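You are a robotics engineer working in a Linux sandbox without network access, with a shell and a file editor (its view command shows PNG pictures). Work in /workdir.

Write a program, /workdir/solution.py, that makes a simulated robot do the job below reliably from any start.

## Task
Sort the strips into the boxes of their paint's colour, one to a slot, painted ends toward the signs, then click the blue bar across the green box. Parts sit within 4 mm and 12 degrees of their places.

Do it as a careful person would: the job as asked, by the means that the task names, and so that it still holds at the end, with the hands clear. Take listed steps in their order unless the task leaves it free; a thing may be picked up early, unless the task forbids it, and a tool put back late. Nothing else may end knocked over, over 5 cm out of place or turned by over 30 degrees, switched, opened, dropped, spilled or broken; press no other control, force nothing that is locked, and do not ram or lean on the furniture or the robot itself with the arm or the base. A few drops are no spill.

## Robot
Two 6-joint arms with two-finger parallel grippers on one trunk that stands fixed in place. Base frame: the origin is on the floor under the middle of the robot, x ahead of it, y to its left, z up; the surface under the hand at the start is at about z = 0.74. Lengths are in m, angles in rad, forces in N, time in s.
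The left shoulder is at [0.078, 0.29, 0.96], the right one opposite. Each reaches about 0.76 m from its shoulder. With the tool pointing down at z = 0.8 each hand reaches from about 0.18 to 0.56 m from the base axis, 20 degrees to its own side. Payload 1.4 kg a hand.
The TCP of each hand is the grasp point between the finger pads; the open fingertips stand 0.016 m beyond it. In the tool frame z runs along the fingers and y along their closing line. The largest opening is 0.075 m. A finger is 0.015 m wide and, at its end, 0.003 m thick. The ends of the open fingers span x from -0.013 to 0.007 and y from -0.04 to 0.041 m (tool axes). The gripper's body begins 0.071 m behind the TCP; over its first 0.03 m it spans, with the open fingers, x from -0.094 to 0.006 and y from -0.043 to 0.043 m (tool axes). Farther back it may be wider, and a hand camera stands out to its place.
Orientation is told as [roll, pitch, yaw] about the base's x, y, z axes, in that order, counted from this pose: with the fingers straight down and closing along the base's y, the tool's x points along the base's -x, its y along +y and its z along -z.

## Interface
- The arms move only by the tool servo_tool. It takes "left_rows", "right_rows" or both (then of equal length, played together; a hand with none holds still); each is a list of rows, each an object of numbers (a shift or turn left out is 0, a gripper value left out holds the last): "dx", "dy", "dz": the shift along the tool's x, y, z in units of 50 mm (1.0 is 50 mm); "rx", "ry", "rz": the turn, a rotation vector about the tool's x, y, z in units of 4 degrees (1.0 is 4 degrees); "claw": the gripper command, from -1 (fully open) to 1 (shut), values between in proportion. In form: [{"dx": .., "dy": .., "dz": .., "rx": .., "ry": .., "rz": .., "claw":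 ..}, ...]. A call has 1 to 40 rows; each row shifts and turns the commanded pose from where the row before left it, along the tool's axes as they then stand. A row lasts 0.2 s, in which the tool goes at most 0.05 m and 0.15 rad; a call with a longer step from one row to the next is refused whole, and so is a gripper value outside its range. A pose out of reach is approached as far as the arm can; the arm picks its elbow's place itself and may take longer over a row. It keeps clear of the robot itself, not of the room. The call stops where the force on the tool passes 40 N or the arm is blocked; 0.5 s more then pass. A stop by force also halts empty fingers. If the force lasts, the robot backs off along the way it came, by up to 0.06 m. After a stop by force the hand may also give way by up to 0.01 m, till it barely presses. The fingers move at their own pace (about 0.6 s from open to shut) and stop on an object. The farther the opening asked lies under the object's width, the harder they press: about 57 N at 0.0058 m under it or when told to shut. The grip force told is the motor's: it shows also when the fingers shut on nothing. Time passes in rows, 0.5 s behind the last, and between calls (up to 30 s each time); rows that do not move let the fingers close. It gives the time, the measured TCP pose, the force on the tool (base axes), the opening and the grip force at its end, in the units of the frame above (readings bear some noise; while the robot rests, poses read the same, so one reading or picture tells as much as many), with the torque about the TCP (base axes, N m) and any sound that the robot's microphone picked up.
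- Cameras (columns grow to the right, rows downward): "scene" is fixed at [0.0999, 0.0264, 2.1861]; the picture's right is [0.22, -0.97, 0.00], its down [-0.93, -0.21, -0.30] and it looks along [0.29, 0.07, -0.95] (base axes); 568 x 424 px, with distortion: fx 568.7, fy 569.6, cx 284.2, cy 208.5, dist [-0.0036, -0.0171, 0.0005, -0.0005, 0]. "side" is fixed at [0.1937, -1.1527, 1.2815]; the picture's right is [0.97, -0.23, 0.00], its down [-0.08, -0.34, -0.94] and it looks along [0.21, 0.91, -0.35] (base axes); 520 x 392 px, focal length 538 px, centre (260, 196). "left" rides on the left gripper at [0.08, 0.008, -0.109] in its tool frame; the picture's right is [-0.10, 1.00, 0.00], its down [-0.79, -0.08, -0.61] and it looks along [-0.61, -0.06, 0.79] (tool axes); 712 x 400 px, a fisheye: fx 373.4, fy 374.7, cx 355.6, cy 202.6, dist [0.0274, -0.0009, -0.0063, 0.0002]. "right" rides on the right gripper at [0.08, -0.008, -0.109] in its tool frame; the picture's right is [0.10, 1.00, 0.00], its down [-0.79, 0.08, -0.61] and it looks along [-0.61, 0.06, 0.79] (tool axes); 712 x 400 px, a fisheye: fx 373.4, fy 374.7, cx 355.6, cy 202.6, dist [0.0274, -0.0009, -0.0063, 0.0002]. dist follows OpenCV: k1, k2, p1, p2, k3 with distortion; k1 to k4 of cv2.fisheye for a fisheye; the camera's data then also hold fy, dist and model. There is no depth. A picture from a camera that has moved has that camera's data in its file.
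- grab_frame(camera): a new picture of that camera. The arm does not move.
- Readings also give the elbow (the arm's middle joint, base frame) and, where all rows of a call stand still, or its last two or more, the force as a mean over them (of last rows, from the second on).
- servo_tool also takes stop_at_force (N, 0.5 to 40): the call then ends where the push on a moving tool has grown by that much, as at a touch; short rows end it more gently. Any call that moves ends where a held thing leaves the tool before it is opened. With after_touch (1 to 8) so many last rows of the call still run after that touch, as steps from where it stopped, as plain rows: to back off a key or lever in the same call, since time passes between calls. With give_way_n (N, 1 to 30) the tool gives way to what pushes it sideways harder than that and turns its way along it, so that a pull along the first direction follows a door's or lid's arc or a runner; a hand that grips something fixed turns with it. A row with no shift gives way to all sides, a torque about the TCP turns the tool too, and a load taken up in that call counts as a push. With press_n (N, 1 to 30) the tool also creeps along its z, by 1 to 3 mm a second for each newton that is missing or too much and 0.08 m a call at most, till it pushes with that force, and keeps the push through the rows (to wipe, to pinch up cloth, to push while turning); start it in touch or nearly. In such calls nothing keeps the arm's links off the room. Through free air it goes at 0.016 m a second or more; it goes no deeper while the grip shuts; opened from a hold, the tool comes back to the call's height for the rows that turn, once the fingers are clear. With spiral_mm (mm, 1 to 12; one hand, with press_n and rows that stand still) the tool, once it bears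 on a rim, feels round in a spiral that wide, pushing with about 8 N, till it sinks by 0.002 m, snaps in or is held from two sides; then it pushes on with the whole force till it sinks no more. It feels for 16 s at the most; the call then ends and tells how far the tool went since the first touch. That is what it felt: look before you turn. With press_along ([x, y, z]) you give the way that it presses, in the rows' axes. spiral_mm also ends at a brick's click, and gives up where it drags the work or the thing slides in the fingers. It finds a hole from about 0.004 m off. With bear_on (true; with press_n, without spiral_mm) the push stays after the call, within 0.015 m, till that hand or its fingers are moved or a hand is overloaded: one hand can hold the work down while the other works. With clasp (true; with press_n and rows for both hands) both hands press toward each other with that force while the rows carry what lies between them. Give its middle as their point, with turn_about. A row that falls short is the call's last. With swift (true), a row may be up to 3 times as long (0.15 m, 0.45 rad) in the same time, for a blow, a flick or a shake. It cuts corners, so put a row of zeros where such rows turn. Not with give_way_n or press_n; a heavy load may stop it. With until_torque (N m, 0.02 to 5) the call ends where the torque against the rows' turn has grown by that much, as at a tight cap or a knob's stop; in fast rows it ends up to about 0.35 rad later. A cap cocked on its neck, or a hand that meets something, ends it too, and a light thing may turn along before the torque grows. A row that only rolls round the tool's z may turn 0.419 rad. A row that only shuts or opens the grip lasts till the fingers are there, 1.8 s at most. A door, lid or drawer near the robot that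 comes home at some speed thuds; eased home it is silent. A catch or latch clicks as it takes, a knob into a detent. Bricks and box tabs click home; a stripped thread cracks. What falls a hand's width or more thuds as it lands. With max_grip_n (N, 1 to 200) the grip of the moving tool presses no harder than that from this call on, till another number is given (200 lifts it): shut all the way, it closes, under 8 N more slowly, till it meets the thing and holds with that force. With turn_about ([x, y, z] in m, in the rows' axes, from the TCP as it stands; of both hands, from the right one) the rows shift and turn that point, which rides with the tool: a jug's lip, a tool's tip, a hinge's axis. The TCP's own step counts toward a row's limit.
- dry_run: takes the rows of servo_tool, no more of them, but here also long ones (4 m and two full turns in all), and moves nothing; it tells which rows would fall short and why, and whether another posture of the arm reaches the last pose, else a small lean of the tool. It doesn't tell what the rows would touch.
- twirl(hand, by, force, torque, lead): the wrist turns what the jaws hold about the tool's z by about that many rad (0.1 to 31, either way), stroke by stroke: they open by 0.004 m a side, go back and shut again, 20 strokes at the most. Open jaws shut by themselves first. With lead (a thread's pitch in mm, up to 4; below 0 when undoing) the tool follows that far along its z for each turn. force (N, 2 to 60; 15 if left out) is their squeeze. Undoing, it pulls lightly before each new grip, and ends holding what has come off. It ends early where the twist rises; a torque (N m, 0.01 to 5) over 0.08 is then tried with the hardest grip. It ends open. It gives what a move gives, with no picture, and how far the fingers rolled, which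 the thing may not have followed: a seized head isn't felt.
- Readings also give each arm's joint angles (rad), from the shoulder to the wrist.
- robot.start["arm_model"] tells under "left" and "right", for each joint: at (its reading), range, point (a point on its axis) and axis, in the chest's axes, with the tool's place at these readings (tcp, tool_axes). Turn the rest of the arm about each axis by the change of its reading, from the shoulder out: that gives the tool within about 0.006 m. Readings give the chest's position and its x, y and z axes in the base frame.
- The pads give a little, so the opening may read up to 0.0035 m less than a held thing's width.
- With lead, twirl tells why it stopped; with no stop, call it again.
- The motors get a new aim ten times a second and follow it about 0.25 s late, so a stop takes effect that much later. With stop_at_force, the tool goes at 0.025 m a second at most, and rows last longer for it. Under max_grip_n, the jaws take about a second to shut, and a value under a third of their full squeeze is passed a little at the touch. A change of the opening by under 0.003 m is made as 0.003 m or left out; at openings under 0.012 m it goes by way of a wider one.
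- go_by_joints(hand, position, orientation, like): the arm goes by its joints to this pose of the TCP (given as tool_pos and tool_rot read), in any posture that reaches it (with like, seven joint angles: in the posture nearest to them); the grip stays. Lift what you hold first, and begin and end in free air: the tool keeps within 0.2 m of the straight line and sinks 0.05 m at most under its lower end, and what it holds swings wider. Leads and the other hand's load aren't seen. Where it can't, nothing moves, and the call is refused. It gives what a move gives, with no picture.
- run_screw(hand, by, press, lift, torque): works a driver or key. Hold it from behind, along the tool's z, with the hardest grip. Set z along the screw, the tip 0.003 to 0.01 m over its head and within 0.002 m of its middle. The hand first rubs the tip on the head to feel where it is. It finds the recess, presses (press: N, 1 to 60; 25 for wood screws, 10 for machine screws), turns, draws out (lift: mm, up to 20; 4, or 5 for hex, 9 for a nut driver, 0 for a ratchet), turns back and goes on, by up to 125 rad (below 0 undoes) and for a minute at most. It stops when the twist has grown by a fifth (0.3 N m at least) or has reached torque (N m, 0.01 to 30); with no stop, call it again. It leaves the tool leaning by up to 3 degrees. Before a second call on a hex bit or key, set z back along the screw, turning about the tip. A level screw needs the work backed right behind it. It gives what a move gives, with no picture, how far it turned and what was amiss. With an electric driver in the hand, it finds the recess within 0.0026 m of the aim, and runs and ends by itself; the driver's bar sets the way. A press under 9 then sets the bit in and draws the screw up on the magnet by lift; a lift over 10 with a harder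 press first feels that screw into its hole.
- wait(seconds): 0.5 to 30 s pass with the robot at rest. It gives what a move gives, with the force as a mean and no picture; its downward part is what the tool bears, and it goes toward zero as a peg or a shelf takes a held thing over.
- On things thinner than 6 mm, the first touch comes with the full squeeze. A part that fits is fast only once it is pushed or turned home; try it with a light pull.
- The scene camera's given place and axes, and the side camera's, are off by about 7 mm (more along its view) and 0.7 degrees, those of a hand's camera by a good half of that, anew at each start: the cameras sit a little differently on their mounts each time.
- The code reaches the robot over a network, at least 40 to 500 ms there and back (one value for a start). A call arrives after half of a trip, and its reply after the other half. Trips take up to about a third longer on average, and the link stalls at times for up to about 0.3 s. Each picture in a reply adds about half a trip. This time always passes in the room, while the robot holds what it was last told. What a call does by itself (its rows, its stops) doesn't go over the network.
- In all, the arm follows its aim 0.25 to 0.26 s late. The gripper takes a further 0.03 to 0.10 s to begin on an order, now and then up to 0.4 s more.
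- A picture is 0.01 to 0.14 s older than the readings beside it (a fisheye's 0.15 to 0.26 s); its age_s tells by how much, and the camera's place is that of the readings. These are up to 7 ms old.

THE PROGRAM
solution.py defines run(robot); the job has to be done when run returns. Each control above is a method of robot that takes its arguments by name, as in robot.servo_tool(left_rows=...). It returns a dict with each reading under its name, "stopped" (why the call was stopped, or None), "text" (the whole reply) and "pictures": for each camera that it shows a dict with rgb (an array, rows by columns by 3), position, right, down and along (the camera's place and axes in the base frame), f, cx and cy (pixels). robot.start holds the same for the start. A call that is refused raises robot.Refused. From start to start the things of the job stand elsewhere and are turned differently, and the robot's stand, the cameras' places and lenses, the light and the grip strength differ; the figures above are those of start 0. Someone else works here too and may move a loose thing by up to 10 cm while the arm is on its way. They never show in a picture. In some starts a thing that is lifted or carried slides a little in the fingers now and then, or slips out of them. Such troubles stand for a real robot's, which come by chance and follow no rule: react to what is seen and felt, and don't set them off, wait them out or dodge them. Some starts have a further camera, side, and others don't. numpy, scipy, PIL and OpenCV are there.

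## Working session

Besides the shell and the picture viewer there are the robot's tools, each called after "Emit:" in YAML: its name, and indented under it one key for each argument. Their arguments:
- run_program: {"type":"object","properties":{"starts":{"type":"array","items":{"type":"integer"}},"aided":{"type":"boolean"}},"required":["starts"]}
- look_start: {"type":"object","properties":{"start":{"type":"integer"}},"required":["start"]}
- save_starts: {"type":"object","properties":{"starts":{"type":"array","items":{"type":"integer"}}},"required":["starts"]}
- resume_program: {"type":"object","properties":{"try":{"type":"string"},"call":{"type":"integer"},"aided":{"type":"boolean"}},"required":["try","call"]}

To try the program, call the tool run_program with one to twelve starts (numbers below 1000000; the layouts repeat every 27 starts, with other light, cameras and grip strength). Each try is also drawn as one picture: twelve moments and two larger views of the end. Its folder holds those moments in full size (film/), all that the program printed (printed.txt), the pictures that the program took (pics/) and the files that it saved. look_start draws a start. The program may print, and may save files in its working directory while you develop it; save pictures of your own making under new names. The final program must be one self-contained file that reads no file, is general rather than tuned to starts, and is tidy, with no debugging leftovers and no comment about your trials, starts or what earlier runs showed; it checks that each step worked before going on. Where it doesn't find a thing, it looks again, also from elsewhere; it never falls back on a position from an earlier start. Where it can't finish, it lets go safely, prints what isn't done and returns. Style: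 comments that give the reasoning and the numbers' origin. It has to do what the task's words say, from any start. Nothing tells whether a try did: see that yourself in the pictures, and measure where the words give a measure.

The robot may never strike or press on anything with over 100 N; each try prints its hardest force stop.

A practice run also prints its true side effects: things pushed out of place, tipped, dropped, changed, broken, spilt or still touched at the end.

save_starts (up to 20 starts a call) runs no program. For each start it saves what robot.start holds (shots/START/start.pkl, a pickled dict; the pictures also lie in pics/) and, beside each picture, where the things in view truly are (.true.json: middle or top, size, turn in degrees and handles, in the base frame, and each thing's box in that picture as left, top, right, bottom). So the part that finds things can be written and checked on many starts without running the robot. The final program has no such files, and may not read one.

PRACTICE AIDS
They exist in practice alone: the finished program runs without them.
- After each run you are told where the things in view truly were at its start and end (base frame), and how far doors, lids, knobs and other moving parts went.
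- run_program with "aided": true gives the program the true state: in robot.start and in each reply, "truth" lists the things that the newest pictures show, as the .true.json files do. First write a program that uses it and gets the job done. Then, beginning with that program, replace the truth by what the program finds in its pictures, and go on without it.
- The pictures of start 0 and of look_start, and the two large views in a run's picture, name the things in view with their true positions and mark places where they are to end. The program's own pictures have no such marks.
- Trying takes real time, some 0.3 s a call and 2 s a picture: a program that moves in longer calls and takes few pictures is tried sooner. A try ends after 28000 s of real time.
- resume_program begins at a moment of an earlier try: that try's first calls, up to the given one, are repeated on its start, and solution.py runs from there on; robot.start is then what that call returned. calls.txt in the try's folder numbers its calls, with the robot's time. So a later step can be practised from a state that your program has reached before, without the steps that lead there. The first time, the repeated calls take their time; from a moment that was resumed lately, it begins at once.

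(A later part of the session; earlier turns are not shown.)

View /workdir/v/a.png

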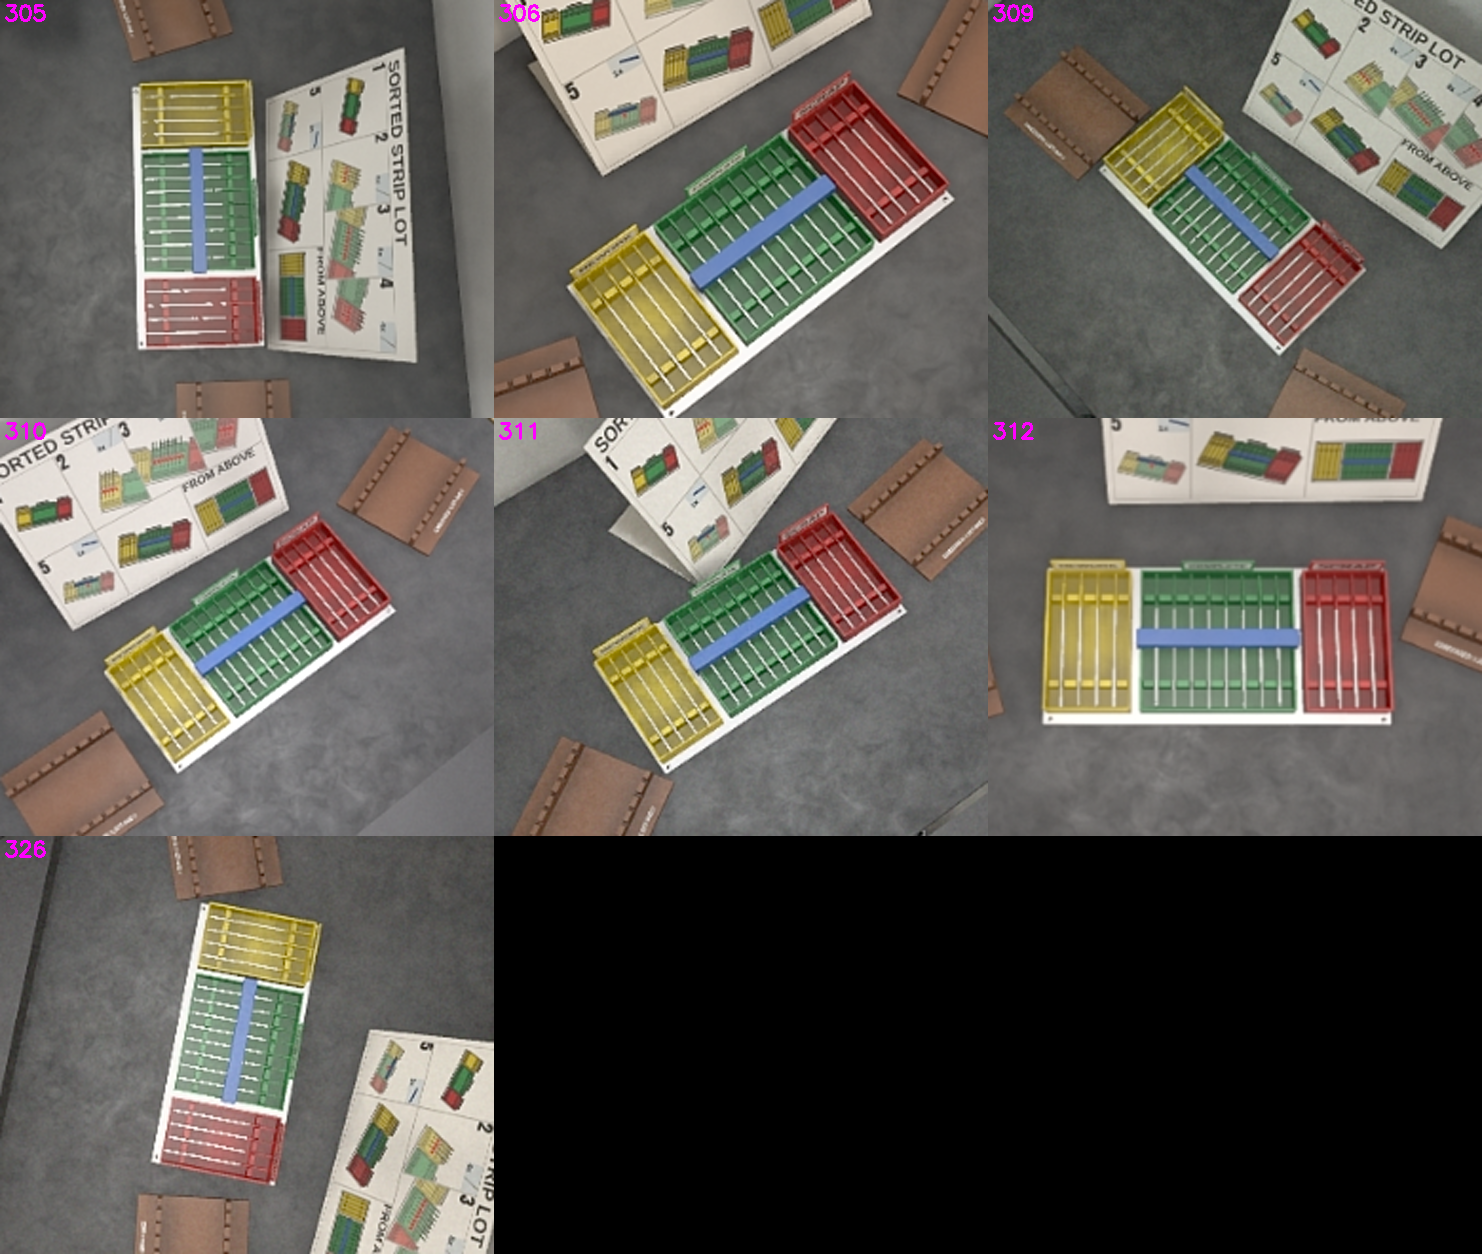

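```bash
cd /workdir && cat src/a_geo.py src/b_vision.py
```

```text
"""Sort the strips into their boxes, then click the blue bar across the green box.

The arm's readings are off by millimetres and degrees, and a slot leaves 2 mm of play.  So every
fine move is steered by the hand's own camera: the edges of a known shape (fingers, rack, boxes,
strip, bar) are fitted to the picture, which gives that thing's pose relative to the fingers.

Poses are 4 x 4 matrices in metres.  Shapes are given in millimetres, as measured in hand-camera
pictures.  A strip's and the bar's x runs along them, z is up.
"""
from contextlib import suppress
from copy import copy
from functools import partial
from itertools import product

import cv2
import numpy as np
from scipy.ndimage import gaussian_filter1d
from scipy.optimize import least_squares
from scipy.spatial.transform import Rotation

MM = 0.001
DEG = np.pi / 180
TABLE = 0.74


# ---------------------------------------------------------------------------------- geometry

def pose(rotation=np.eye(3), position=(0, 0, 0)):
    result = np.eye(4)
    result[:3, :3], result[:3, 3] = rotation, position
    return result


def shift(x=0.0, y=0.0, z=0.0):
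    return pose(position=(x, y, z))


def turn(roll=0.0, pitch=0.0, yaw=0.0):
    return pose(Rotation.from_euler("xyz", [roll, pitch, yaw]).as_matrix())


HALF_TURN = turn(yaw=np.pi)


def raised(frame, height):
    return shift(z=height) @ frame


def inverse(frame):
    return pose(frame[:3, :3].T, -frame[:3, :3].T @ frame[:3, 3])


def carry(frame, points):
    return np.asarray(points) @ frame[:3, :3].T + frame[:3, 3]


def from_step(step):
    """A pose from six numbers: a shift and a rotation vector."""
    return pose(Rotation.from_rotvec(step[3:]).as_matrix(), step[:3])


def to_step(frame):
    return np.r_[frame[:3, 3], Rotation.from_matrix(frame[:3, :3]).as_rotvec()]


def heading(frame):
    return np.arctan2(frame[1, 0], frame[0, 0])


def levelled(frame):
    return shift(*frame[:3, 3]) @ turn(yaw=heading(frame))


def between(start, end, length, angle):
    """Poses on the straight way from start (left out) to end, in steps of at most this size."""
    step = to_step(inverse(start) @ end)
    count = int(max(np.linalg.norm(step[:3]) / length, np.linalg.norm(step[3:]) / angle)) + 1
    return [start @ from_step(step * (i + 1) / count) for i in range(count)]


# ---------------------------------------------------------------------------------- kinematics

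DOWN = pose(np.diag([-1.0, 1.0, -1.0]))  # the tool with its fingers straight down
# Link lengths and joint ranges from robot.start["arm_model"].  The joints are counted here as:
# swing, shoulder, elbow (0 is straight), wrist pitch, wrist side and wrist roll.
SHOULDER = np.array([0.06, 0.30, 0.96])
SHOULDER_OUT, UPPER_ARM, FOREARM, WRIST = 0.020, 0.264, 0.2523, 0.0737
WRIST_TO_TCP = np.array([0.0434, 0.0, 0.1665])
# The ranges are cut by 0.04 rad, and the elbow stays bent by 0.2 rad, which costs 3 mm of reach.
LOWEST = np.array([-2.5, -1.49, 0.20, -1.25, -1.49, -2.02])
HIGHEST = np.array([2.5, 2.02, 2.77, 1.73, 1.49, 2.02])


def joints_for(tool, side, least_bend=0.0):
    """The joint angles for a tool pose, or a stack of poses, and the reach to spare."""
    x, y, z = np.moveaxis(tool[..., :3, :], -2, 0)
    wrist = [axis @ [*-WRIST_TO_TCP, 1] - at for axis, at in zip((x, y, z), SHOULDER * [1, side, 1])]
    swing = np.arctan2(wrist[1], wrist[0])
    # The parts of the tool's three axes that point outward, across and up.
    x, y, upward = (np.moveaxis(part, -1, 0) for part in (x, y, z))
    outward, across = x * np.cos(swing) + y * np.sin(swing), y * np.cos(swing) - x * np.sin(swing)
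    pitch = np.arctan2(-outward[2], -upward[2])
    out = np.hypot(wrist[0], wrist[1]) + WRIST * np.sin(pitch) - SHOULDER_OUT
    up = wrist[2] + WRIST * np.cos(pitch)
    span = np.hypot(out, up)
    elbow = np.arccos(np.clip((span ** 2 - UPPER_ARM ** 2 - FOREARM ** 2)
                              / (2 * UPPER_ARM * FOREARM), -1, np.cos(least_bend)))
    shoulder = np.arctan2(out, up) - np.arctan2(FOREARM * np.sin(elbow),
                                                UPPER_ARM + FOREARM * np.cos(elbow))
    behind = upward[2] * outward - outward[2] * upward
    angles = [swing, shoulder, elbow, np.pi + pitch - shoulder - elbow,
              np.arcsin(np.clip(across[2], -1, 1)), np.arctan2(behind[1], behind[0])]
    return np.stack(angles, -1), UPPER_ARM + FOREARM - span


def tool_for(angles, side):
    swing, shoulder, elbow, wrist, lean, roll = angles
    pitch = shoulder + elbow + wrist - np.pi
    links = np.array([UPPER_ARM, FOREARM, -WRIST])
    slopes = [shoulder, shoulder + elbow, pitch]
    return (shift(*SHOULDER * [1, side, 1]) @ turn(yaw=swing)
            @ shift(SHOULDER_OUT + links @ np.sin(slopes), 0, links @ np.cos(slopes))
            @ turn(lean, pitch) @ turn(yaw=roll) @ DOWN @ shift(*WRIST_TO_TCP))


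def tilted(tilt, roll=0.0):
    """The tool with its fingers leaning ahead by tilt, and rolled about the line ahead."""
    return turn(roll=roll) @ turn(pitch=-tilt) @ DOWN


# ---------------------------------------------------------------------------------- pictures

class View:
    """A picture, its lens and the camera's pose."""

    def __init__(self, picture, camera=None):
        self.rgb = picture["rgb"]
        self.image = cv2.GaussianBlur(self.rgb.astype(np.float32), (0, 0), 0.5)
        self.focal = np.array([picture["f"], picture.get("fy", picture["f"])])
        self.centre = np.array([picture["cx"], picture["cy"]])
        self.dist = np.array(picture.get("dist", [0.0] * 5))
        self.fisheye = picture.get("model") == "fisheye"
        if camera is None:
            axes = np.array([picture["right"], picture["down"], picture["along"]]).T
            camera = pose(Rotation.from_matrix(axes).as_matrix(), picture["position"])
        self.camera = camera
        self.blind = np.zeros(self.rgb.shape[:2], bool)  # where the hand itself is in the way
        self.screens = []  # the poses and blocks of other things that may be in the way

    def project(self, points):
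        """Pixels of points in the camera's frame, by OpenCV's lens models."""
        flat, depth, k = points[..., :2], points[..., 2:], self.dist
        if self.fisheye:
            radius = np.linalg.norm(flat, axis=-1, keepdims=True) + 1e-12
            angle = np.arctan2(radius, depth)
            flat = flat / radius * angle * np.polyval([*k[::-1], 1], angle ** 2)
        else:
            flat = flat / np.maximum(depth, 1e-3)
            square = np.minimum((flat ** 2).sum(-1, keepdims=True), 1.5)
            flat = flat * np.polyval([k[4], k[1], k[0], 1], square)
        return flat * self.focal + self.centre

    def pixels(self, frame, points):
        return self.project(carry(inverse(self.camera) @ frame, points))

    def shows(self, frame, points):
        """Which of the points lie in the picture and not behind the hand or a screen."""
        pixels = np.round(self.pixels(frame, points)).astype(int)
        limit = np.array(self.blind.shape[::-1]) - 4
        inside = ((pixels > 3) & (pixels < limit)).all(-1)
        ahead = carry(inverse(self.camera) @ frame, points)[..., 2] > 0.02
        pixels = np.clip(pixels, 0, limit)
        shown = inside & ahead & ~self.blind[pixels[..., 1], pixels[..., 0]]
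        for screen, blocks in self.screens:
            shown &= ~self.hides(screen, blocks, carry(inverse(screen) @ frame, points))
        return shown

    def hides(self, frame, blocks, points):
        """Which points lie behind the blocks (pairs of corners).  Both are given in this frame."""
        points = points[..., None, :]
        sight = (inverse(frame) @ self.camera)[:3, 3] - points + 1e-9
        low, high = (blocks[:, 0] - points) / sight, (blocks[:, 1] - points) / sight
        enter, leave = np.minimum(low, high).max(-1), np.maximum(low, high).min(-1)
        return ((enter < leave) & (leave > 0) & (enter < 1)).any(-1)

    def balanced(self):
        """The image without the colour cast that its greys show."""
        top = self.image.max(2)
        grey = (top - self.image.min(2) < 0.25 * top) & (top > 30) & (top < 200)
        cast = np.median(self.image[grey], 0) if grey.any() else np.ones(3)
        return (self.image * cast.mean() / cast).astype(np.float32)

    def colours(self):
        """Masks of the job's colours, and of thin things that are lighter than their ground."""
        hue, rich, light = cv2.split(cv2.cvtColor(self.balanced() / 255, cv2.COLOR_RGB2HSV))
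        hue = (hue + 60) % 360 - 60
        masks = {name: (hue > h0) & (hue < h1) & (rich > r0) & (rich <= r1) & (light > 0.07)
                 for name, (h0, h1, r0, r1) in HUES.items()}
        masks["light"] = self.image.max(2) > 1.2 * cv2.medianBlur(self.rgb.max(2), 21) + 6
        return {name: mask.astype(np.float32) for name, mask in masks.items()}

    def only_blue(self):
        """This view with all else blacked out, so that the bar's shadow makes no edge."""
        image, view = self.balanced(), copy(self)
        blueness = (image[..., 2] - image[..., :2].max(2)) / (image[..., 2] + 20)
        view.image = image * np.clip((blueness - 0.07) / 0.13, 0, 1)[..., None]
        return view

    def hide_blue(self):
        """Pass over what the bar covers."""
        self.blind |= cv2.dilate(self.only_blue().image.max(2), np.ones((5, 5))) > 10


# Hue (degrees) and saturation of each material, with room for the cameras' differences.
HUES = {"yellow": (38, 68, 0.55, 1), "green": (95, 165, 0.30, 1), "red": (-20, 9, 0.55, 1),
        "brown": (2, 32, 0.22, 0.65), "blue": (214, 240, 0.2, 1)}


def sample(image, pixels):
    """The image's values at a two-dimensional array of pixels."""
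    pixels = pixels.astype(np.float32)
    return cv2.remap(image, pixels[..., 0], pixels[..., 1], cv2.INTER_LINEAR,
                     borderMode=cv2.BORDER_REPLICATE)  # or the border would show as an edge


class Shape:
    """Sample points along a thing's straight edges, and the blocks that can hide them."""

    def __init__(self):
        # A row holds a point, the edge's direction, the side that is lighter, and a weight.
        self.rows = np.zeros((0, 10))
        self.blocks = np.zeros((0, 2, 3))

    def edge(self, start, end, lighter=(0, 0, 0), weight=1.0, spacing=4.0):
        start, way = np.array(start, float), np.subtract(end, start)
        length = np.linalg.norm(way)
        count = max(1, round(length / spacing))
        parts = 0.5 + ((np.arange(count) + 0.5) / count - 0.5) * max(0.5, 1 - 1.6 / length)
        rest = np.tile([*way / length, *lighter, weight], (count, 1))
        self.rows = np.r_[self.rows, np.c_[(start + parts[:, None] * way) * MM, rest]]

    def face(self, x0, x1, y0, y1, z, sides="xXyY", lighter=1, **style):
        """Edges of a level face, which is lit from above; lighter=-1 if it is a hole in one."""
        for side, start, end, inward in (("x", (x0, y0, z), (x0, y1, z), (lighter, 0, 0)),
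                                         ("X", (x1, y0, z), (x1, y1, z), (-lighter, 0, 0)),
                                         ("y", (x0, y0, z), (x1, y0, z), (0, lighter, 0)),
                                         ("Y", (x0, y1, z), (x1, y1, z), (0, -lighter, 0))):
            if side in sides:
                self.edge(start, end, inward, **style)

    def block(self, x0, x1, y0, y1, z0, z1):
        # Shrunk a little, so that it doesn't hide its own edges.
        corners = np.array([[x0, y0, z0], [x1, y1, z1]]) + [[0.3], [-0.3]]
        self.blocks = np.r_[self.blocks, corners[None] * MM]

    def seen(self, view, frame):
        """The rows that the view can show with the thing at this pose."""
        rows = self.rows[view.shows(frame, self.rows[:, :3])]
        return rows[~view.hides(frame, self.blocks, rows[:, :3])]


class Crossings:
    """The picture's edge strength on short lines across each visible sample point of a shape."""

    def __init__(self, view, shape, frame, reach):
        rows = shape.seen(view, frame)
        if len(rows) < 8:  # too little in view: a weightless stand-in keeps the sums defined
            rows = shape.rows[:8] * np.r_[np.ones(9), 0]
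        self.view, self.points, self.weight = view, rows[:, :3], rows[:, 9]
        self.pixels = view.pixels(frame, self.points)
        along = view.pixels(frame, self.points + 1e-4 * rows[:, 3:6]) - self.pixels
        along /= np.linalg.norm(along, axis=1, keepdims=True) + 1e-12
        self.normal = along[:, ::-1] * [-1, 1]
        lighter = np.sign(self.across(frame, self.points + 1e-4 * rows[:, 6:9]))
        steps = np.arange(-reach - 1, reach + 1.01, 0.5)
        line = self.pixels[:, None] + steps[:, None] * self.normal[:, None]
        colour = sum(sample(view.image, line + k * along[:, None]) for k in (-1.2, 0, 1.2)) / 3
        light, white = colour.max(2), colour.min(2)
        slope = np.linalg.norm(colour[:, 4:] - colour[:, :-4], axis=2) / 2
        # Bare metal counts as lighter than paint if it is clearly whiter.
        wrong_way = (((light[:, 4:] - light[:, :-4]) * lighter[:, None] < 0)
                     & ((white[:, 4:] - white[:, :-4]) * lighter[:, None] < 12))
        self.steps = steps[2:-2]
        self.slope = np.where(wrong_way, 0.25, 1) * slope / (light.mean(1, keepdims=True) + 30)
        middle = self.slope[:, 1:-1]
        is_peak = (middle >= self.slope[:, :-2]) & (middle > self.slope[:, 2:])
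        self.peaks = np.pad(middle * is_peak, ((0, 0), (1, 1)))

    def across(self, frame, points):
        return ((self.view.pixels(frame, points) - self.pixels) * self.normal).sum(1)

    def gains(self, frame):
        """How far each point moves across its edge for a small step of the thing."""
        now = self.across(frame, self.points)
        gain = np.stack([(self.across(frame, self.points + 1e-5 * axis) - now) / 1e-5
                         for axis in np.eye(3)], 1)
        return np.c_[gain, np.cross(self.points, gain)]

    def nearest(self):
        """For each point the offset of the best edge near it, and how much to trust that."""
        nearness = np.exp(-(self.steps / self.steps[-1]) ** 2)
        k = np.argmax(np.sqrt(self.peaks) * nearness, 1).clip(1, len(self.steps) - 2)
        i = np.arange(len(k))
        before, at, after = (self.slope[i, k + j] for j in (-1, 0, 1))
        fraction = np.clip((before - after) / np.minimum(before - 2 * at + after, -1e-9), -1, 1)
        return self.steps[k] + fraction / 4, self.weight * clearness(self.peaks[i, k])

    def share(self, within=1.0):
        """The share of the points that have an edge within so many pixels."""
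        offset, trust = self.nearest()
        return trust[abs(offset) < within].sum() / (self.weight.sum() + 1e-9)


def clearness(slope):
    """0 for the slope that grain gives, 1 for a plain edge."""
    return np.clip((slope - 0.015) / 0.05, 0, 1)


def spread(position, angle):
    """Six doubts from one or three in mm and one or three in degrees."""
    return np.r_[np.ones(3) * position * MM, np.ones(3) * angle * DEG]


def fit(view, shape, guess, doubt):
    """The thing's pose near a guess, and the share of its edges that are found there.

    doubt holds how far the guess may be off, along and about the thing's axes.  Many poses within
    it climb toward the picture's edges; the best one is then refined by least squares.
    """
    reach = 30
    cut = Crossings(view, shape, guess, reach)
    gains, stiffness = cut.gains(guess), np.diag(1 / doubt ** 2)
    pull = gains @ np.linalg.inv(gains.T * cut.weight @ gains + stiffness)
    steps = np.random.default_rng(0).normal(size=(150, 6)) * doubt
    steps[0] = 0

    def at(table):
        columns = np.round(2 * (steps @ gains.T + reach)).astype(int).clip(0, 4 * reach)
        return table[np.arange(len(gains)), columns] * cut.weight

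    for blur in (3, 2, 1.2):
        smeared = gaussian_filter1d(clearness(cut.peaks), 2 * blur, axis=1, mode="constant")
        merit = np.log(5 * blur * smeared + 0.25)
        uphill = np.gradient(merit, 0.5, axis=1) * blur ** 2
        for _ in range(8):
            steps = steps + 2 * at(uphill) @ pull
    best = np.argmax(at(merit).sum(1) - ((steps / doubt) ** 2).sum(1) / 2)
    return refine(view, shape, guess @ from_step(steps[best]), guess, doubt)


def refine(view, shape, frame, guess, doubt, reaches=(5, 3, 2, 2)):
    stiffness = np.diag(0.3 / doubt ** 2)  # an edge is good to about half a pixel
    for reach in reaches:
        cut = Crossings(view, shape, frame, reach)
        offset, trust = cut.nearest()
        for _ in range(3):
            miss, gains = cut.across(frame, cut.points) - offset, cut.gains(frame)
            weighted = gains.T * trust / (1 + (4 * miss / reach) ** 2)
            strain = stiffness @ to_step(inverse(guess) @ frame)
            frame = frame @ from_step(-np.linalg.solve(weighted @ gains + stiffness,
                                                       weighted @ miss + strain))
    return frame, Crossings(view, shape, frame, 2).share()


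def search(view, shape, guess, enough):
    """As fit, for a guess that is centimetres and degrees off.  Ends at a share that is enough."""
    image = cv2.GaussianBlur(view.image, (0, 0), 1.4)
    dx, dy = cv2.Sobel(image, -1, 1, 0) / 8, cv2.Sobel(image, -1, 0, 1) / 8
    edges = np.stack([np.linalg.norm(dx * np.cos(a) + dy * np.sin(a), axis=2)
                      for a in np.arange(8) * np.pi / 8]) / (image.max(2) + 30)
    edges = np.minimum(edges, 0.06)
    edges -= 0.7 * edges.mean(0)
    best = (guess, 0)
    for x, y in product((0, -24, 24), (0, -24, 24)):
        found = best_of(sweep(view, shape, guess @ shift(x * MM, y * MM), edges, twist)
                        for twist in (-0.08, -0.04, 0, 0.04, 0.08))
        best = best_of([best, best_in_row(view, shape, found, (-2, -1, 1, 2))])
        if best[1] > enough:
            break
    return best


def sweep(view, shape, guess, edges, twist):
    """Turn the shape about the camera, 60 pixels each way, and fit it where it meets the most
    edges.  edges holds their strength for eight directions."""
    cut = Crossings(view, shape, guess, 1)
    points, normal = carry(inverse(view.camera) @ guess, cut.points[::3]), cut.normal[::3]
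    way = np.round(np.arctan2(normal[:, 1], normal[:, 0]) * 8 / np.pi).astype(int) % 8
    swings = np.mgrid[-60:61:3, -60:61:3].reshape(2, -1).T / view.focal[0]
    turns = Rotation.from_rotvec(np.c_[swings, np.full(len(swings), twist)]).as_matrix()
    pixels = view.project(points @ turns.transpose(0, 2, 1)).round().astype(int)
    pixels = pixels.clip(0, np.array(view.blind.shape[::-1]) - 1)
    best = np.argmax(edges[way, pixels[..., 1], pixels[..., 0]] @ cut.weight[::3])
    turned = view.camera @ pose(turns[best]) @ inverse(view.camera) @ guess
    return fit(view, shape, turned, spread(7, 1.5))


def best_of(results):
    return max(results, key=lambda result: result[1])


def best_in_row(view, shape, result, slots=(-1, 1)):
    """Combs repeat with every slot, so a fit has to beat its neighbours."""
    return best_of([result] + [fit(view, shape, result[0] @ shift(y=count * PITCH * MM),
                                   spread(3, 1)) for count in slots])


def spot(view, patches, height, yaws, area):
    """Find a level pattern of coloured patches: its pose, good to a centimetre, and its score.

    A patch is (colour, half length, y from, y to); the 20 mm around it count against it.
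    """
    cell = 3 * MM
    x, y = np.mgrid[area[0]:area[1]:cell, area[2]:area[3]:cell]
    ground = np.stack([x, y, np.full_like(x, TABLE + height * MM)], -1)
    pixels, shown = view.pixels(np.eye(4), ground), view.shows(np.eye(4), ground)
    colours = view.colours()
    maps = [sample(colours[patch[0]], pixels) * shown for patch in patches]
    size = max(np.hypot(length, max(-y0, y1)) for _, length, y0, y1 in patches) // 3 + 10
    u, v = np.mgrid[-size:size + 1, -size:size + 1] * 3
    best = (None, -np.inf)
    for yaw in yaws:
        along, aside = u * np.cos(yaw) + v * np.sin(yaw), v * np.cos(yaw) - u * np.sin(yaw)
        score = 0
        for ground_map, (_, length, y0, y1) in zip(maps, patches):
            outside = np.maximum.reduce([abs(along) - length, y0 - aside, aside - y1]) / 3
            patch, around = np.clip(0.5 - outside, 0, 1), np.clip(7 - outside, 0, 1)
            kernel = (2 * patch - around) / patch.sum() / len(patches)
            score = score + cv2.filter2D(ground_map, -1, kernel, borderType=cv2.BORDER_CONSTANT)
        peak = np.unravel_index(np.argmax(score), score.shape)
        if score[peak] > best[1]:
            best = (shift(x[peak], y[peak], TABLE) @ turn(yaw=yaw), score[peak])
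    return best
```

```bash
cd /workdir && cat src/c_shapes.py src/d_arm.py
```

```text
# ---------------------------------------------------------------------------------- the things

HALF_STRIP, STRIP_HEIGHT, BORDER = 86, 12, 41  # the paint begins at the border
PITCH, COMB = 22, 56  # from slot to slot, and from the middle to each of the two combs
RACK_SLOTS = (3.5 - np.arange(8)) * PITCH
RACK_SEAT = 26  # height of a strip's middle in a rack
BOXES = {"yellow": (163, 4), "green": (0, 8), "red": (-163, 4)}  # y of the middle, slots
BOX_SLOTS = {colour: y + ((count - 1) / 2 - np.arange(count)) * PITCH
             for colour, (y, count) in BOXES.items()}
BOX_FOOT = 5.5  # the boxes' frame lies this far above the table, in their mounting plate
BOX_SEAT, RIM, NOTCH, SIGN = 21, 35, 27.3, 60
BOX_PATCHES = [(colour, 90, y - 11 * count - 10, y + 11 * count + 10)
               for colour, (y, count) in BOXES.items()]
RACK_PATCHES = [("brown", 80, -90, 90)]
STRIP_PATCHES = [("light", HALF_STRIP, -3, 3)]
HALF_BAR, BAR_SIDE, BEAM = 102.2, 11, 8  # the beam's half length, width and height
BAR_MIDDLE, BAR_SEAT = 16, 36.3  # height of the beam's middle on its legs, and in the notches
BAR_ENDS = np.array([[-HALF_BAR, 0, 0], [HALF_BAR, 0, 0]]) * MM
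BAR_PATCHES = [("blue", 102, -14, 14)]  # its top and one side
# What the hand has to keep clear of, as blocks between two corners.  The signs count as thick, or
# they would slip through between the balls that stand for the hand.
BOX_BULK = np.array([[(-104, -221, -99), (104, 221, 2)], [(-91, -218, -99), (91, 218, RIM)]]
                    + [[(70, y - 43, -99), (93, y + 43, SIGN)] for y, _ in BOXES.values()]) * MM
RACK_BULK = np.array([[(-95, -93, -99), (60, 93, 9)], [(-87, -92, -99), (87, 92, 32)]]) * MM
BODY_BULK = np.array([[(-200, -500, 0), (175, 500, 860)]]) * MM  # as dry_run tells it

# Corners of the finger at +y, counted from its inner face: the tip's edge, the inner face's back
# and front edges, the outer outline, and points that close its shadow in the picture.
FINGER = np.array([[5.6, 0, 16.5], [6.0, 2.1, 16.6], [-6.1, -0.4, 12.7], [-42.6, 1.6, -29.6],
                   [7.0, -0.3, 9.0], [7.8, 3.4, -57.9], [7.2, 3.0, 13.2], [7.4, 7.5, -12.7],
                   [7.6, 25.0, -55.0], [7.8, 24.8, -64.1], [7, 25, -90], [7, 0, -90],
                   [-50, 0, -60], [-2, 0, 17]])
TIP = FINGER[0] * MM  # the lowest corner of a finger that leans ahead
# Balls (x, y, z, radius) that enclose that finger, and the gripper's rail, the wrist and the
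# camera.  Measured in side-camera pictures.
FINGER_BALLS = np.array([(4, 0, 13, 3), (3, 0.5, 2, 5), (2, 1.5, -10, 6), (1, 3.5, -20, 7),
                         (0, 7, -31, 8), (0, 12, -42, 8), (0, 16, -55, 9), (-20, 3.5, -20, 7),
                         (-18, 9, -36, 8), (-35, 9, -35, 8), (-22, 16, -55, 9), (-45, 16, -55, 9),
                         (-65, 17, -62, 10), (-85, 17, -62, 10)]) * MM
BODY_BALLS = np.array([(x, y, -78, 9) for x in (0, -22, -44, -65, -86) for y in (-35, 35)]
                      + [(-43, 0, -120, 30), (45, 0, -118, 12), (88, 0, -120, 22)]) * MM


def hand_balls(tool, opening=35 * MM):
    """The centres and radii of the hand's balls, for a tool pose or a stack of them."""
    finger = FINGER_BALLS + [0, opening / 2, 0, 0]
    balls = np.r_[finger, finger * [1, -1, 1, 1], BODY_BALLS]
    return balls[:, :3] @ np.swapaxes(tool[..., :3, :3], -1, -2) + tool[..., None, :3, 3], balls[:, 3]


def clearance(frame, bulk, points):
    """How far each point lies outside a thing's blocks."""
    points = carry(inverse(frame), points)[..., None, :]
    outside = np.maximum(bulk[:, 0] - points, points - bulk[:, 1])
    return (np.linalg.norm(outside.clip(0), axis=-1) + outside.max(-1).clip(None, 0)).min(-1)


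def finger_corners(opening):
    return [(FINGER + [0, opening / MM / 2, 0]) * [1, side, 1] for side in (1, -1)]


def finger_shape(opening):
    shape = Shape()
    for corner in finger_corners(opening):
        for start, end, weight, spacing in ((0, 1, 3, 0.5), (2, 3, 1, 2), (4, 5, 0.3, 2),
                                            (6, 7, 1, 1), (7, 8, 1, 1), (8, 9, 0.5, 1)):
            shape.edge(corner[start], corner[end], weight=weight, spacing=spacing)
    return shape


def finger_shadow(view, tool, opening):
    """The pixels that the fingers and the gripper's rail cover."""
    mask = np.zeros(view.blind.shape, np.uint8)
    for corners in finger_corners(opening):
        pixels = view.pixels(tool, corners * MM).round().astype(np.int32)
        for part in ([0, 1, 2, 3, 4, 5, 6, 7, 13], [3, 5, 7, 8, 9, 10, 11, 12]):
            cv2.fillConvexPoly(mask, cv2.convexHull(pixels[part]), 1)
    mask[int(view.pixels(tool, [7 * MM, 0, -60 * MM])[1]):] = 1
    return cv2.dilate(mask, np.ones((7, 7))) > 0


def add_combs(shape, slots, y0, y1, foot, top, mouth):
    for x in (-COMB, COMB):
        shape.block(x - 4, x + 4, y0, y1, 0, top - 4)
        shape.edge((x - 4, y0, foot), (x - 4, y1, foot), (-1, 0, 0), weight=0.4)
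        for start, end in zip(np.r_[slots + mouth, y0], np.r_[y1, slots - mouth]):
            shape.face(x - 4, x + 4, start, end, top, "xX")
            shape.face(x - 4, x + 4, start, end, top, "yY", spacing=3)


def add_strip(shape, y, z):
    """A strip on edge.  Only its top shows well: the sides mirror what is around them."""
    top = z + STRIP_HEIGHT / 2
    shape.face(-HALF_STRIP, HALF_STRIP, y - 1.1, y + 1.1, top, "yY")
    shape.block(-HALF_STRIP, HALF_STRIP, y - 1.1, y + 1.1, top - STRIP_HEIGHT, top)


def strip_shape(ends=False):
    """One strip; if asked, with its ends and the border of its paint, which lies toward +x."""
    shape = Shape()
    add_strip(shape, 0, 0)
    if ends:
        shape.face(-HALF_STRIP, HALF_STRIP, -1.1, 1.1, 6, "xX", weight=3, spacing=0.5)
        shape.edge((BORDER, -1.1, 6), (BORDER, 1.1, 6), weight=3, spacing=0.5)
    return shape


def near_end(view, strip, within=4.5):
    """How far along the strip its bare end shows from where it should, and how plainly.

    The end face mirrors its surroundings.  If they are dark or coloured, the whiteness rises at
    its upper edge; else it rises at the lower one, which counts less, for a rim may hide it.
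    """
    offsets, rise = np.arange(-within, within, 0.1), 0
    for z, weight in ((6, 1), (-6, 0.6)):
        points = np.stack(np.broadcast_arrays(offsets - HALF_STRIP, [[-0.4], [0], [0.4]], z), -1)
        white = sample(view.image, view.pixels(strip, points * MM)).mean(0).min(1)
        rise += 10 * weight * gaussian_filter1d(np.log(white + 30), 3, order=1).clip(0)
    return offsets[np.argmax(rise)] * MM, rise.max()


def painted_way(view, strip):
    """No turn or a half turn: the one that points the strip's x toward its more coloured end."""
    x, y = np.mgrid[48:82:2, -9:9:0.5]
    ahead, behind = (sample(view.balanced(), view.pixels(strip, np.dstack([way * x, y, 0 * y + 6]) * MM))
                     for way in (1, -1))
    more = np.ptp(ahead, axis=2).max(1) - np.ptp(behind, axis=2).max(1)
    note('paint', more.mean())
    return np.eye(4) if more.mean() > 0 else HALF_TURN


def bar_shape():
    """The ends weigh most: they alone tell where it lies lengthwise."""
    shape = Shape()
    for z, sides, weight, spacing in ((BEAM, "xX", 1, 1.5), (BEAM, "yY", 0.3, 4),
                                      (-BEAM, "yY", 0.15, 4), (-BAR_MIDDLE, "xX", 0.5, 2)):
        shape.face(-HALF_BAR, HALF_BAR, -BAR_SIDE, BAR_SIDE, z, sides, 0, weight=weight,
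                   spacing=spacing)
    shape.block(-HALF_BAR, HALF_BAR, -BAR_SIDE, BAR_SIDE, -BEAM, BEAM)
    for x in (-HALF_BAR, HALF_BAR):
        shape.block(*sorted((x, x * 0.97)), -BAR_SIDE, BAR_SIDE, -BAR_MIDDLE, BEAM)
        for y in (-BAR_SIDE, BAR_SIDE):
            shape.edge((x, y, -BAR_MIDDLE), (x, y, BEAM), weight=0.5, spacing=3)
    return shape


def rack_shape(filled):
    shape = Shape()
    shape.face(-94.7, 60, -92.2, 92.2, 8.6, "xyY", lighter=0)
    add_combs(shape, RACK_SLOTS, -91, 91, 8.6, 29.3, 3.45)
    for y in filled:
        add_strip(shape, y, RACK_SEAT)
    return shape


def paint_seen(view, rack):
    """For each slot, colour and end (far, near): how many points of that paint show."""
    colours = view.colours()
    points = np.array([[[(end * x, y, RACK_SEAT + 6) for x in range(48, 82, 3)]
                        for end in (1, -1)] for y in RACK_SLOTS]).reshape(16, -1, 3) * MM
    pixels, shown = view.pixels(rack, points), view.shows(rack, points)
    return np.stack([(sample(colours[colour], pixels) * shown).sum(1).reshape(8, 2)
                     for colour in BOXES], 1)


def paint_named(votes):
    """A slot's colour, and whether its painted end points ahead."""
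    colour, end = np.unravel_index(np.argmax(votes), votes.shape)
    return list(BOXES)[colour], end == 0


def boxes_shape(filled=()):
    shape = Shape()
    inner, outer = 88, 90.4
    for colour, (y, count) in BOXES.items():
        near, far = 11 * count + 7, 11 * count + 10.2
        shape.face(-outer, outer, y - far, y + far, RIM, "xX")
        shape.face(-inner, inner, y - near, y + near, RIM, "xX", lighter=-1)
        walls = [(-inner, inner, RIM)]
        if colour == "green":
            walls = [(-inner, -12, RIM), (-10.5, 10.5, NOTCH), (12, inner, RIM)]
        for x0, x1, top in walls:
            for y0, y1 in ((y - far, y - near), (y + near, y + far)):
                shape.face(x0, x1, y0, y1, top, "yY")
                shape.block(x0, x1, y0, y1, 0, top)
        for x0, x1, top in ((-outer, -inner, RIM), (inner, outer, RIM), (-outer, outer, 4.4)):
            shape.block(x0, x1, y - far, y + far, 0, top)
        shape.face(-outer, outer, y - far, y + far, 2, lighter=0, weight=0.5)
        shape.face(-inner, inner, y - near, y + near, 4.4, weight=0.3)
        add_combs(shape, BOX_SLOTS[colour], y - near, y + near, 4.4, 24, 3.15)
        sign = [(outer, y + side * 42.25, z) for side, z in ((1, RIM), (1, SIGN), (-1, SIGN),
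                                                             (-1, RIM))]
        for start, end in zip(sign, sign[1:]):
            shape.edge(start, end, weight=0.3)
        shape.block(outer, outer + 2, y - 42.25, y + 42.25, RIM, SIGN)
    shape.face(-104, 104, -220.8, 220.8, 2, weight=0.5)
    for y in filled:
        add_strip(shape, y, BOX_SEAT)
    return shape


# ---------------------------------------------------------------------------------- the arms

# In rad, to either side: how far a link trails its motor's reading (the gears' play), and how far
# the aim has to lead before the link follows (that play and the friction's dead band).
PLAY = np.array([2.4, 1.4, 0.9, 1.1, 1.3, 0.7]) / 1000
LEAD = PLAY + np.array([1.2, 4.5, 4.0, 8.0, 8.5, 8.5]) / 1000
STIFFNESS = np.array([400, 400, 280, 14, 14, 14])  # N m per rad, from readings under load
WIDE_OPEN = 75 * MM
CLEAR = TABLE + 78 * MM  # 12 mm above the signs
ELBOW_ROOM = 110 * MM  # the camera meets the upper arm at 75 mm from the shoulder's upright axis


class Trouble(Exception):
    """A step did not work out."""


class Moved(Trouble):
    """A thing is not where it was last seen."""


class Dropped(Trouble):
    """The hand has lost what it held."""


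class Arm:
    """One arm and its camera.  Poses given to it and by it are true ones, not readings."""

    def __init__(self, robot, name):
        self.robot, self.name = robot, name
        self.side = 1 if name == "left" else -1
        self.offsets = np.zeros(6)  # true joint angles less the read ones
        self.droop = np.zeros(6)  # how far the joints rest short of their aim, friction apart
        self.lead = np.zeros(6)
        self.angles = np.zeros(6)
        self.snaps = 0  # how many it has heard
        self.read(robot.start)
        self.aim = self.reading
        self.mount = inverse(self.reading) @ View(robot.start["pictures"][name]).camera
        self.held = None  # the pose of what it holds, in the tool's frame

    def listen(self, reply):
        self.snaps += "snap" in str(reply.get("heard"))
        return reply

    def read(self, reply):
        self.reply = reply
        self.reading = (shift(*reply[self.name + "_tool_pos"])
                        @ turn(*reply[self.name + "_tool_rot"]) @ DOWN)
        motors = joints_for(self.reading, self.side)[0]
        self.angles = np.clip(self.angles, motors - PLAY, motors + PLAY)
        self.opening = reply[self.name + "_opening"]
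        self.force = np.array(reply[self.name + "_force"])

    @property
    def tool(self):
        return tool_for(self.angles + self.offsets, self.side)

    def angles_for(self, tool):
        return joints_for(tool, self.side, LOWEST[2] + self.offsets[2] + 0.01)[0] - self.offsets

    def camera_out(self, tool):
        """The camera's place on the floor plan, counted from the shoulder."""
        return tool[..., :2, :] @ self.mount[:, 3] - SHOULDER[:2] * [1, self.side]

    def ease(self, tool):
        """How far the pose lies within the joints' ranges, in rad; 1 mm of reach counts 0.01."""
        angles, spare = joints_for(tool, self.side)
        angles = angles - self.offsets
        spare = np.minimum(spare - 8 * MM,
                           np.linalg.norm(self.camera_out(tool), axis=-1) - ELBOW_ROOM + 20 * MM)
        return np.minimum(10 * spare, np.minimum(angles - LOWEST, HIGHEST - angles).min(-1))

    def facing(self, frame):
        """A level pose at this one's place, with its x pointing away from the shoulder."""
        x, y = frame[:2, 3] - SHOULDER[:2] * [1, self.side]
        return shift(*frame[:3, 3]) @ turn(yaw=np.arctan2(y, x))

    def look(self):
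        picture = self.listen(self.robot.grab_frame(camera=self.name))["pictures"][self.name]
        view = View(picture, self.tool @ self.mount)
        view.blind = finger_shadow(view, self.tool, self.opening)
        return view

    def find_mount(self, view):
        """The camera sits a little askew on the hand: the open fingers in its picture tell how."""
        view.blind[:] = False
        fingers, share = fit(view, finger_shape(self.opening), self.tool, spread(4, 0.4))
        note('mount', self.name, share, to_step(inverse(self.tool) @ fingers) * 1000)
        if share < 0.7:
            return False
        self.mount = inverse(fingers) @ view.camera
        view.camera = self.tool @ self.mount
        view.blind = finger_shadow(view, self.tool, self.opening)
        return True

    def play(self, aims, opening=None, **options):
        """Send a run of joint aims, and check that the robot went through with them."""
        rows, last = [], self.aim
        for angles in aims:
            # Kept within the ranges, so that the robot's aim stays the one reckoned here.
            aim = tool_for(np.clip(angles, LOWEST, HIGHEST), self.side)
            for goal in between(last, aim, 0.048, 0.14):
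                step = to_step(inverse(last) @ goal) / np.repeat([0.05, 4 * DEG], 3)
                rows.append(dict(zip(("dx", "dy", "dz", "rx", "ry", "rz"), step.tolist())))
                last = goal
        if opening is not None:
            rows[0]["claw"] = float(1 - 2 * opening / WIDE_OPEN)
        self.aim = last
        for first in range(0, len(rows), 40):
            reply = self.robot.servo_tool(**{self.name + "_rows": rows[first:first + 40]},
                                          **options)
            self.read(self.listen(reply))
            stopped = reply["stopped"] or "out of reach" in reply["text"]
            if stopped:
                self.aim, self.lead, self.droop = self.reading, np.zeros(6), np.zeros(6)
            # Shut on a strip the fingers read 1 mm, on nothing 0.
            if self.held is not None and self.opening < 0.5 * MM:
                self.held = None
                raise Dropped(f"the {self.name} hand is empty")
            if stopped:
                raise Trouble(f"the {self.name} arm was stopped")

    def follow(self, path, opening=None, rest=2, free=True, bearing=0):
        """Go through these poses, one a row, with the aim leading by the friction."""
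        aims, angles = [], self.angles
        for tool in path:
            wanted = np.clip(self.angles_for(tool), LOWEST, HIGHEST)
            self.lead = np.clip(self.lead + 4 * (wanted - angles), -LEAD, LEAD)
            angles = wanted
            aims.append(angles + self.lead + self.droop + bearing)
        self.play(aims + aims[-1:] * rest, opening)
        if free and rest:
            self.droop = np.clip(self.droop + 0.35 * (angles - self.angles), -0.03, 0.03)

    def move(self, *tools, speed=0.2, before=(), **options):
        """Go straight to each pose in turn, at this speed in m/s."""
        path = [self.tool, *before]
        for goal in tools:
            # The arm follows 0.25 s late: a row's pause lets it reach each corner.
            path += between(path[-1], goal, speed / 5, min(0.12, 0.8 * speed)) + [goal]
        self.follow(path[1:-1], **options)

    def lowest(self, tool):
        """The height of the lowest point of the hand and of what it holds."""
        centres, radii = hand_balls(tool)
        low = (centres[:, 2] - radii).min()
        if self.held is None:
            return low
        return min(low, carry(tool @ self.held, BAR_ENDS)[:, 2].min() - BAR_MIDDLE * MM)

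    def travel(self, goal, **options):
        """A long way.  It is made joint by joint, so that the wrist turns the way round that its
        range allows.  That tilts the hand, so each pose is raised to keep clear of the signs."""
        def clear(tool):
            out = self.camera_out(tool)
            out *= max(0, ELBOW_ROOM / np.linalg.norm(out) - 1)
            return shift(*out, max(0, CLEAR - self.lowest(tool))) @ tool

        start, end = clear(self.tool), clear(goal)
        first, last = self.angles_for(start), self.angles_for(end)
        count = int(max(*abs(last - first) / 0.1, np.linalg.norm((end - start)[:3, 3]) / 0.035)) + 1
        way = [clear(tool_for(angles + self.offsets, self.side))
               for angles in np.linspace(first, last, count + 1)]
        self.move(goal, before=between(self.tool, start, 0.03, 0.1) + way + way[-1:], **options)

    def press(self, force, depth=14 * MM, way=(0, 0, -1), step=1.5 * MM):
        """Push the aim on in small steps until the hand is borne with this force, or a snap
        sounds.  Says whether one of them came."""
        start, snaps = self.tool, self.snaps
        for gone in np.arange(step, depth, step):
            goal = shift(*np.multiply(way, gone)) @ start
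            self.follow([goal], rest=1, free=False)
            note('press', (goal[2, 3] - self.tool[2, 3]) * 1000, self.tool[:3, 3] * 1000, self.force)
            if self.force[2] > force or self.snaps > snaps:
                return True
        return False

    def bearing(self, force):
        """How far the joints' aims must lead for the fingertip to bear down with this force.
        Aiming lower instead would bend the soft wrist, and tilt the hand."""
        heights = [carry(tool_for(self.angles + change, self.side), TIP)[2]
                   for change in np.r_[np.zeros((1, 6)), 1e-4 * np.eye(6)]]
        return force * (heights[0] - np.array(heights[1:])) / 1e-4 / STIFFNESS

    def relax(self):
        """Stop pushing: aim at where the arm is."""
        self.lead = np.zeros(6)
        self.play([self.angles + self.droop] * 2)

    def grip(self, opening, rest=2):
        rows = 4 if abs(opening - self.opening) > 20 * MM else rest
        self.play([joints_for(self.aim, self.side)[0]] * rows, opening)

    def lift(self):
        """Draw what it holds gently out of its seat."""
        self.move(raised(self.tool, 15 * MM), speed=0.05, rest=0)

    def rise(self, speed=0.2):
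        """Go straight up, clear of the signs."""
        if self.lowest(self.tool) < CLEAR - 5 * MM:
            self.move(raised(self.tool, CLEAR - self.lowest(self.tool)), speed=speed, rest=0)

    def miss(self, goal, points, frame=np.eye(4)):
        """How far points of the tool lie from where they would at goal, along the frame's axes."""
        return (carry(self.tool, points) - carry(goal, points)) @ frame[:3, :3]

    def settle(self, goal, points, within, frame=np.eye(4), tries=6):
        """Move until the points are this near their goals.  Stick and slip take a few tries."""
        for _ in range(tries):
            if (abs(self.miss(goal, points, frame)) <= within).all():
                break
            self.move(goal, speed=0.04, rest=1)
```

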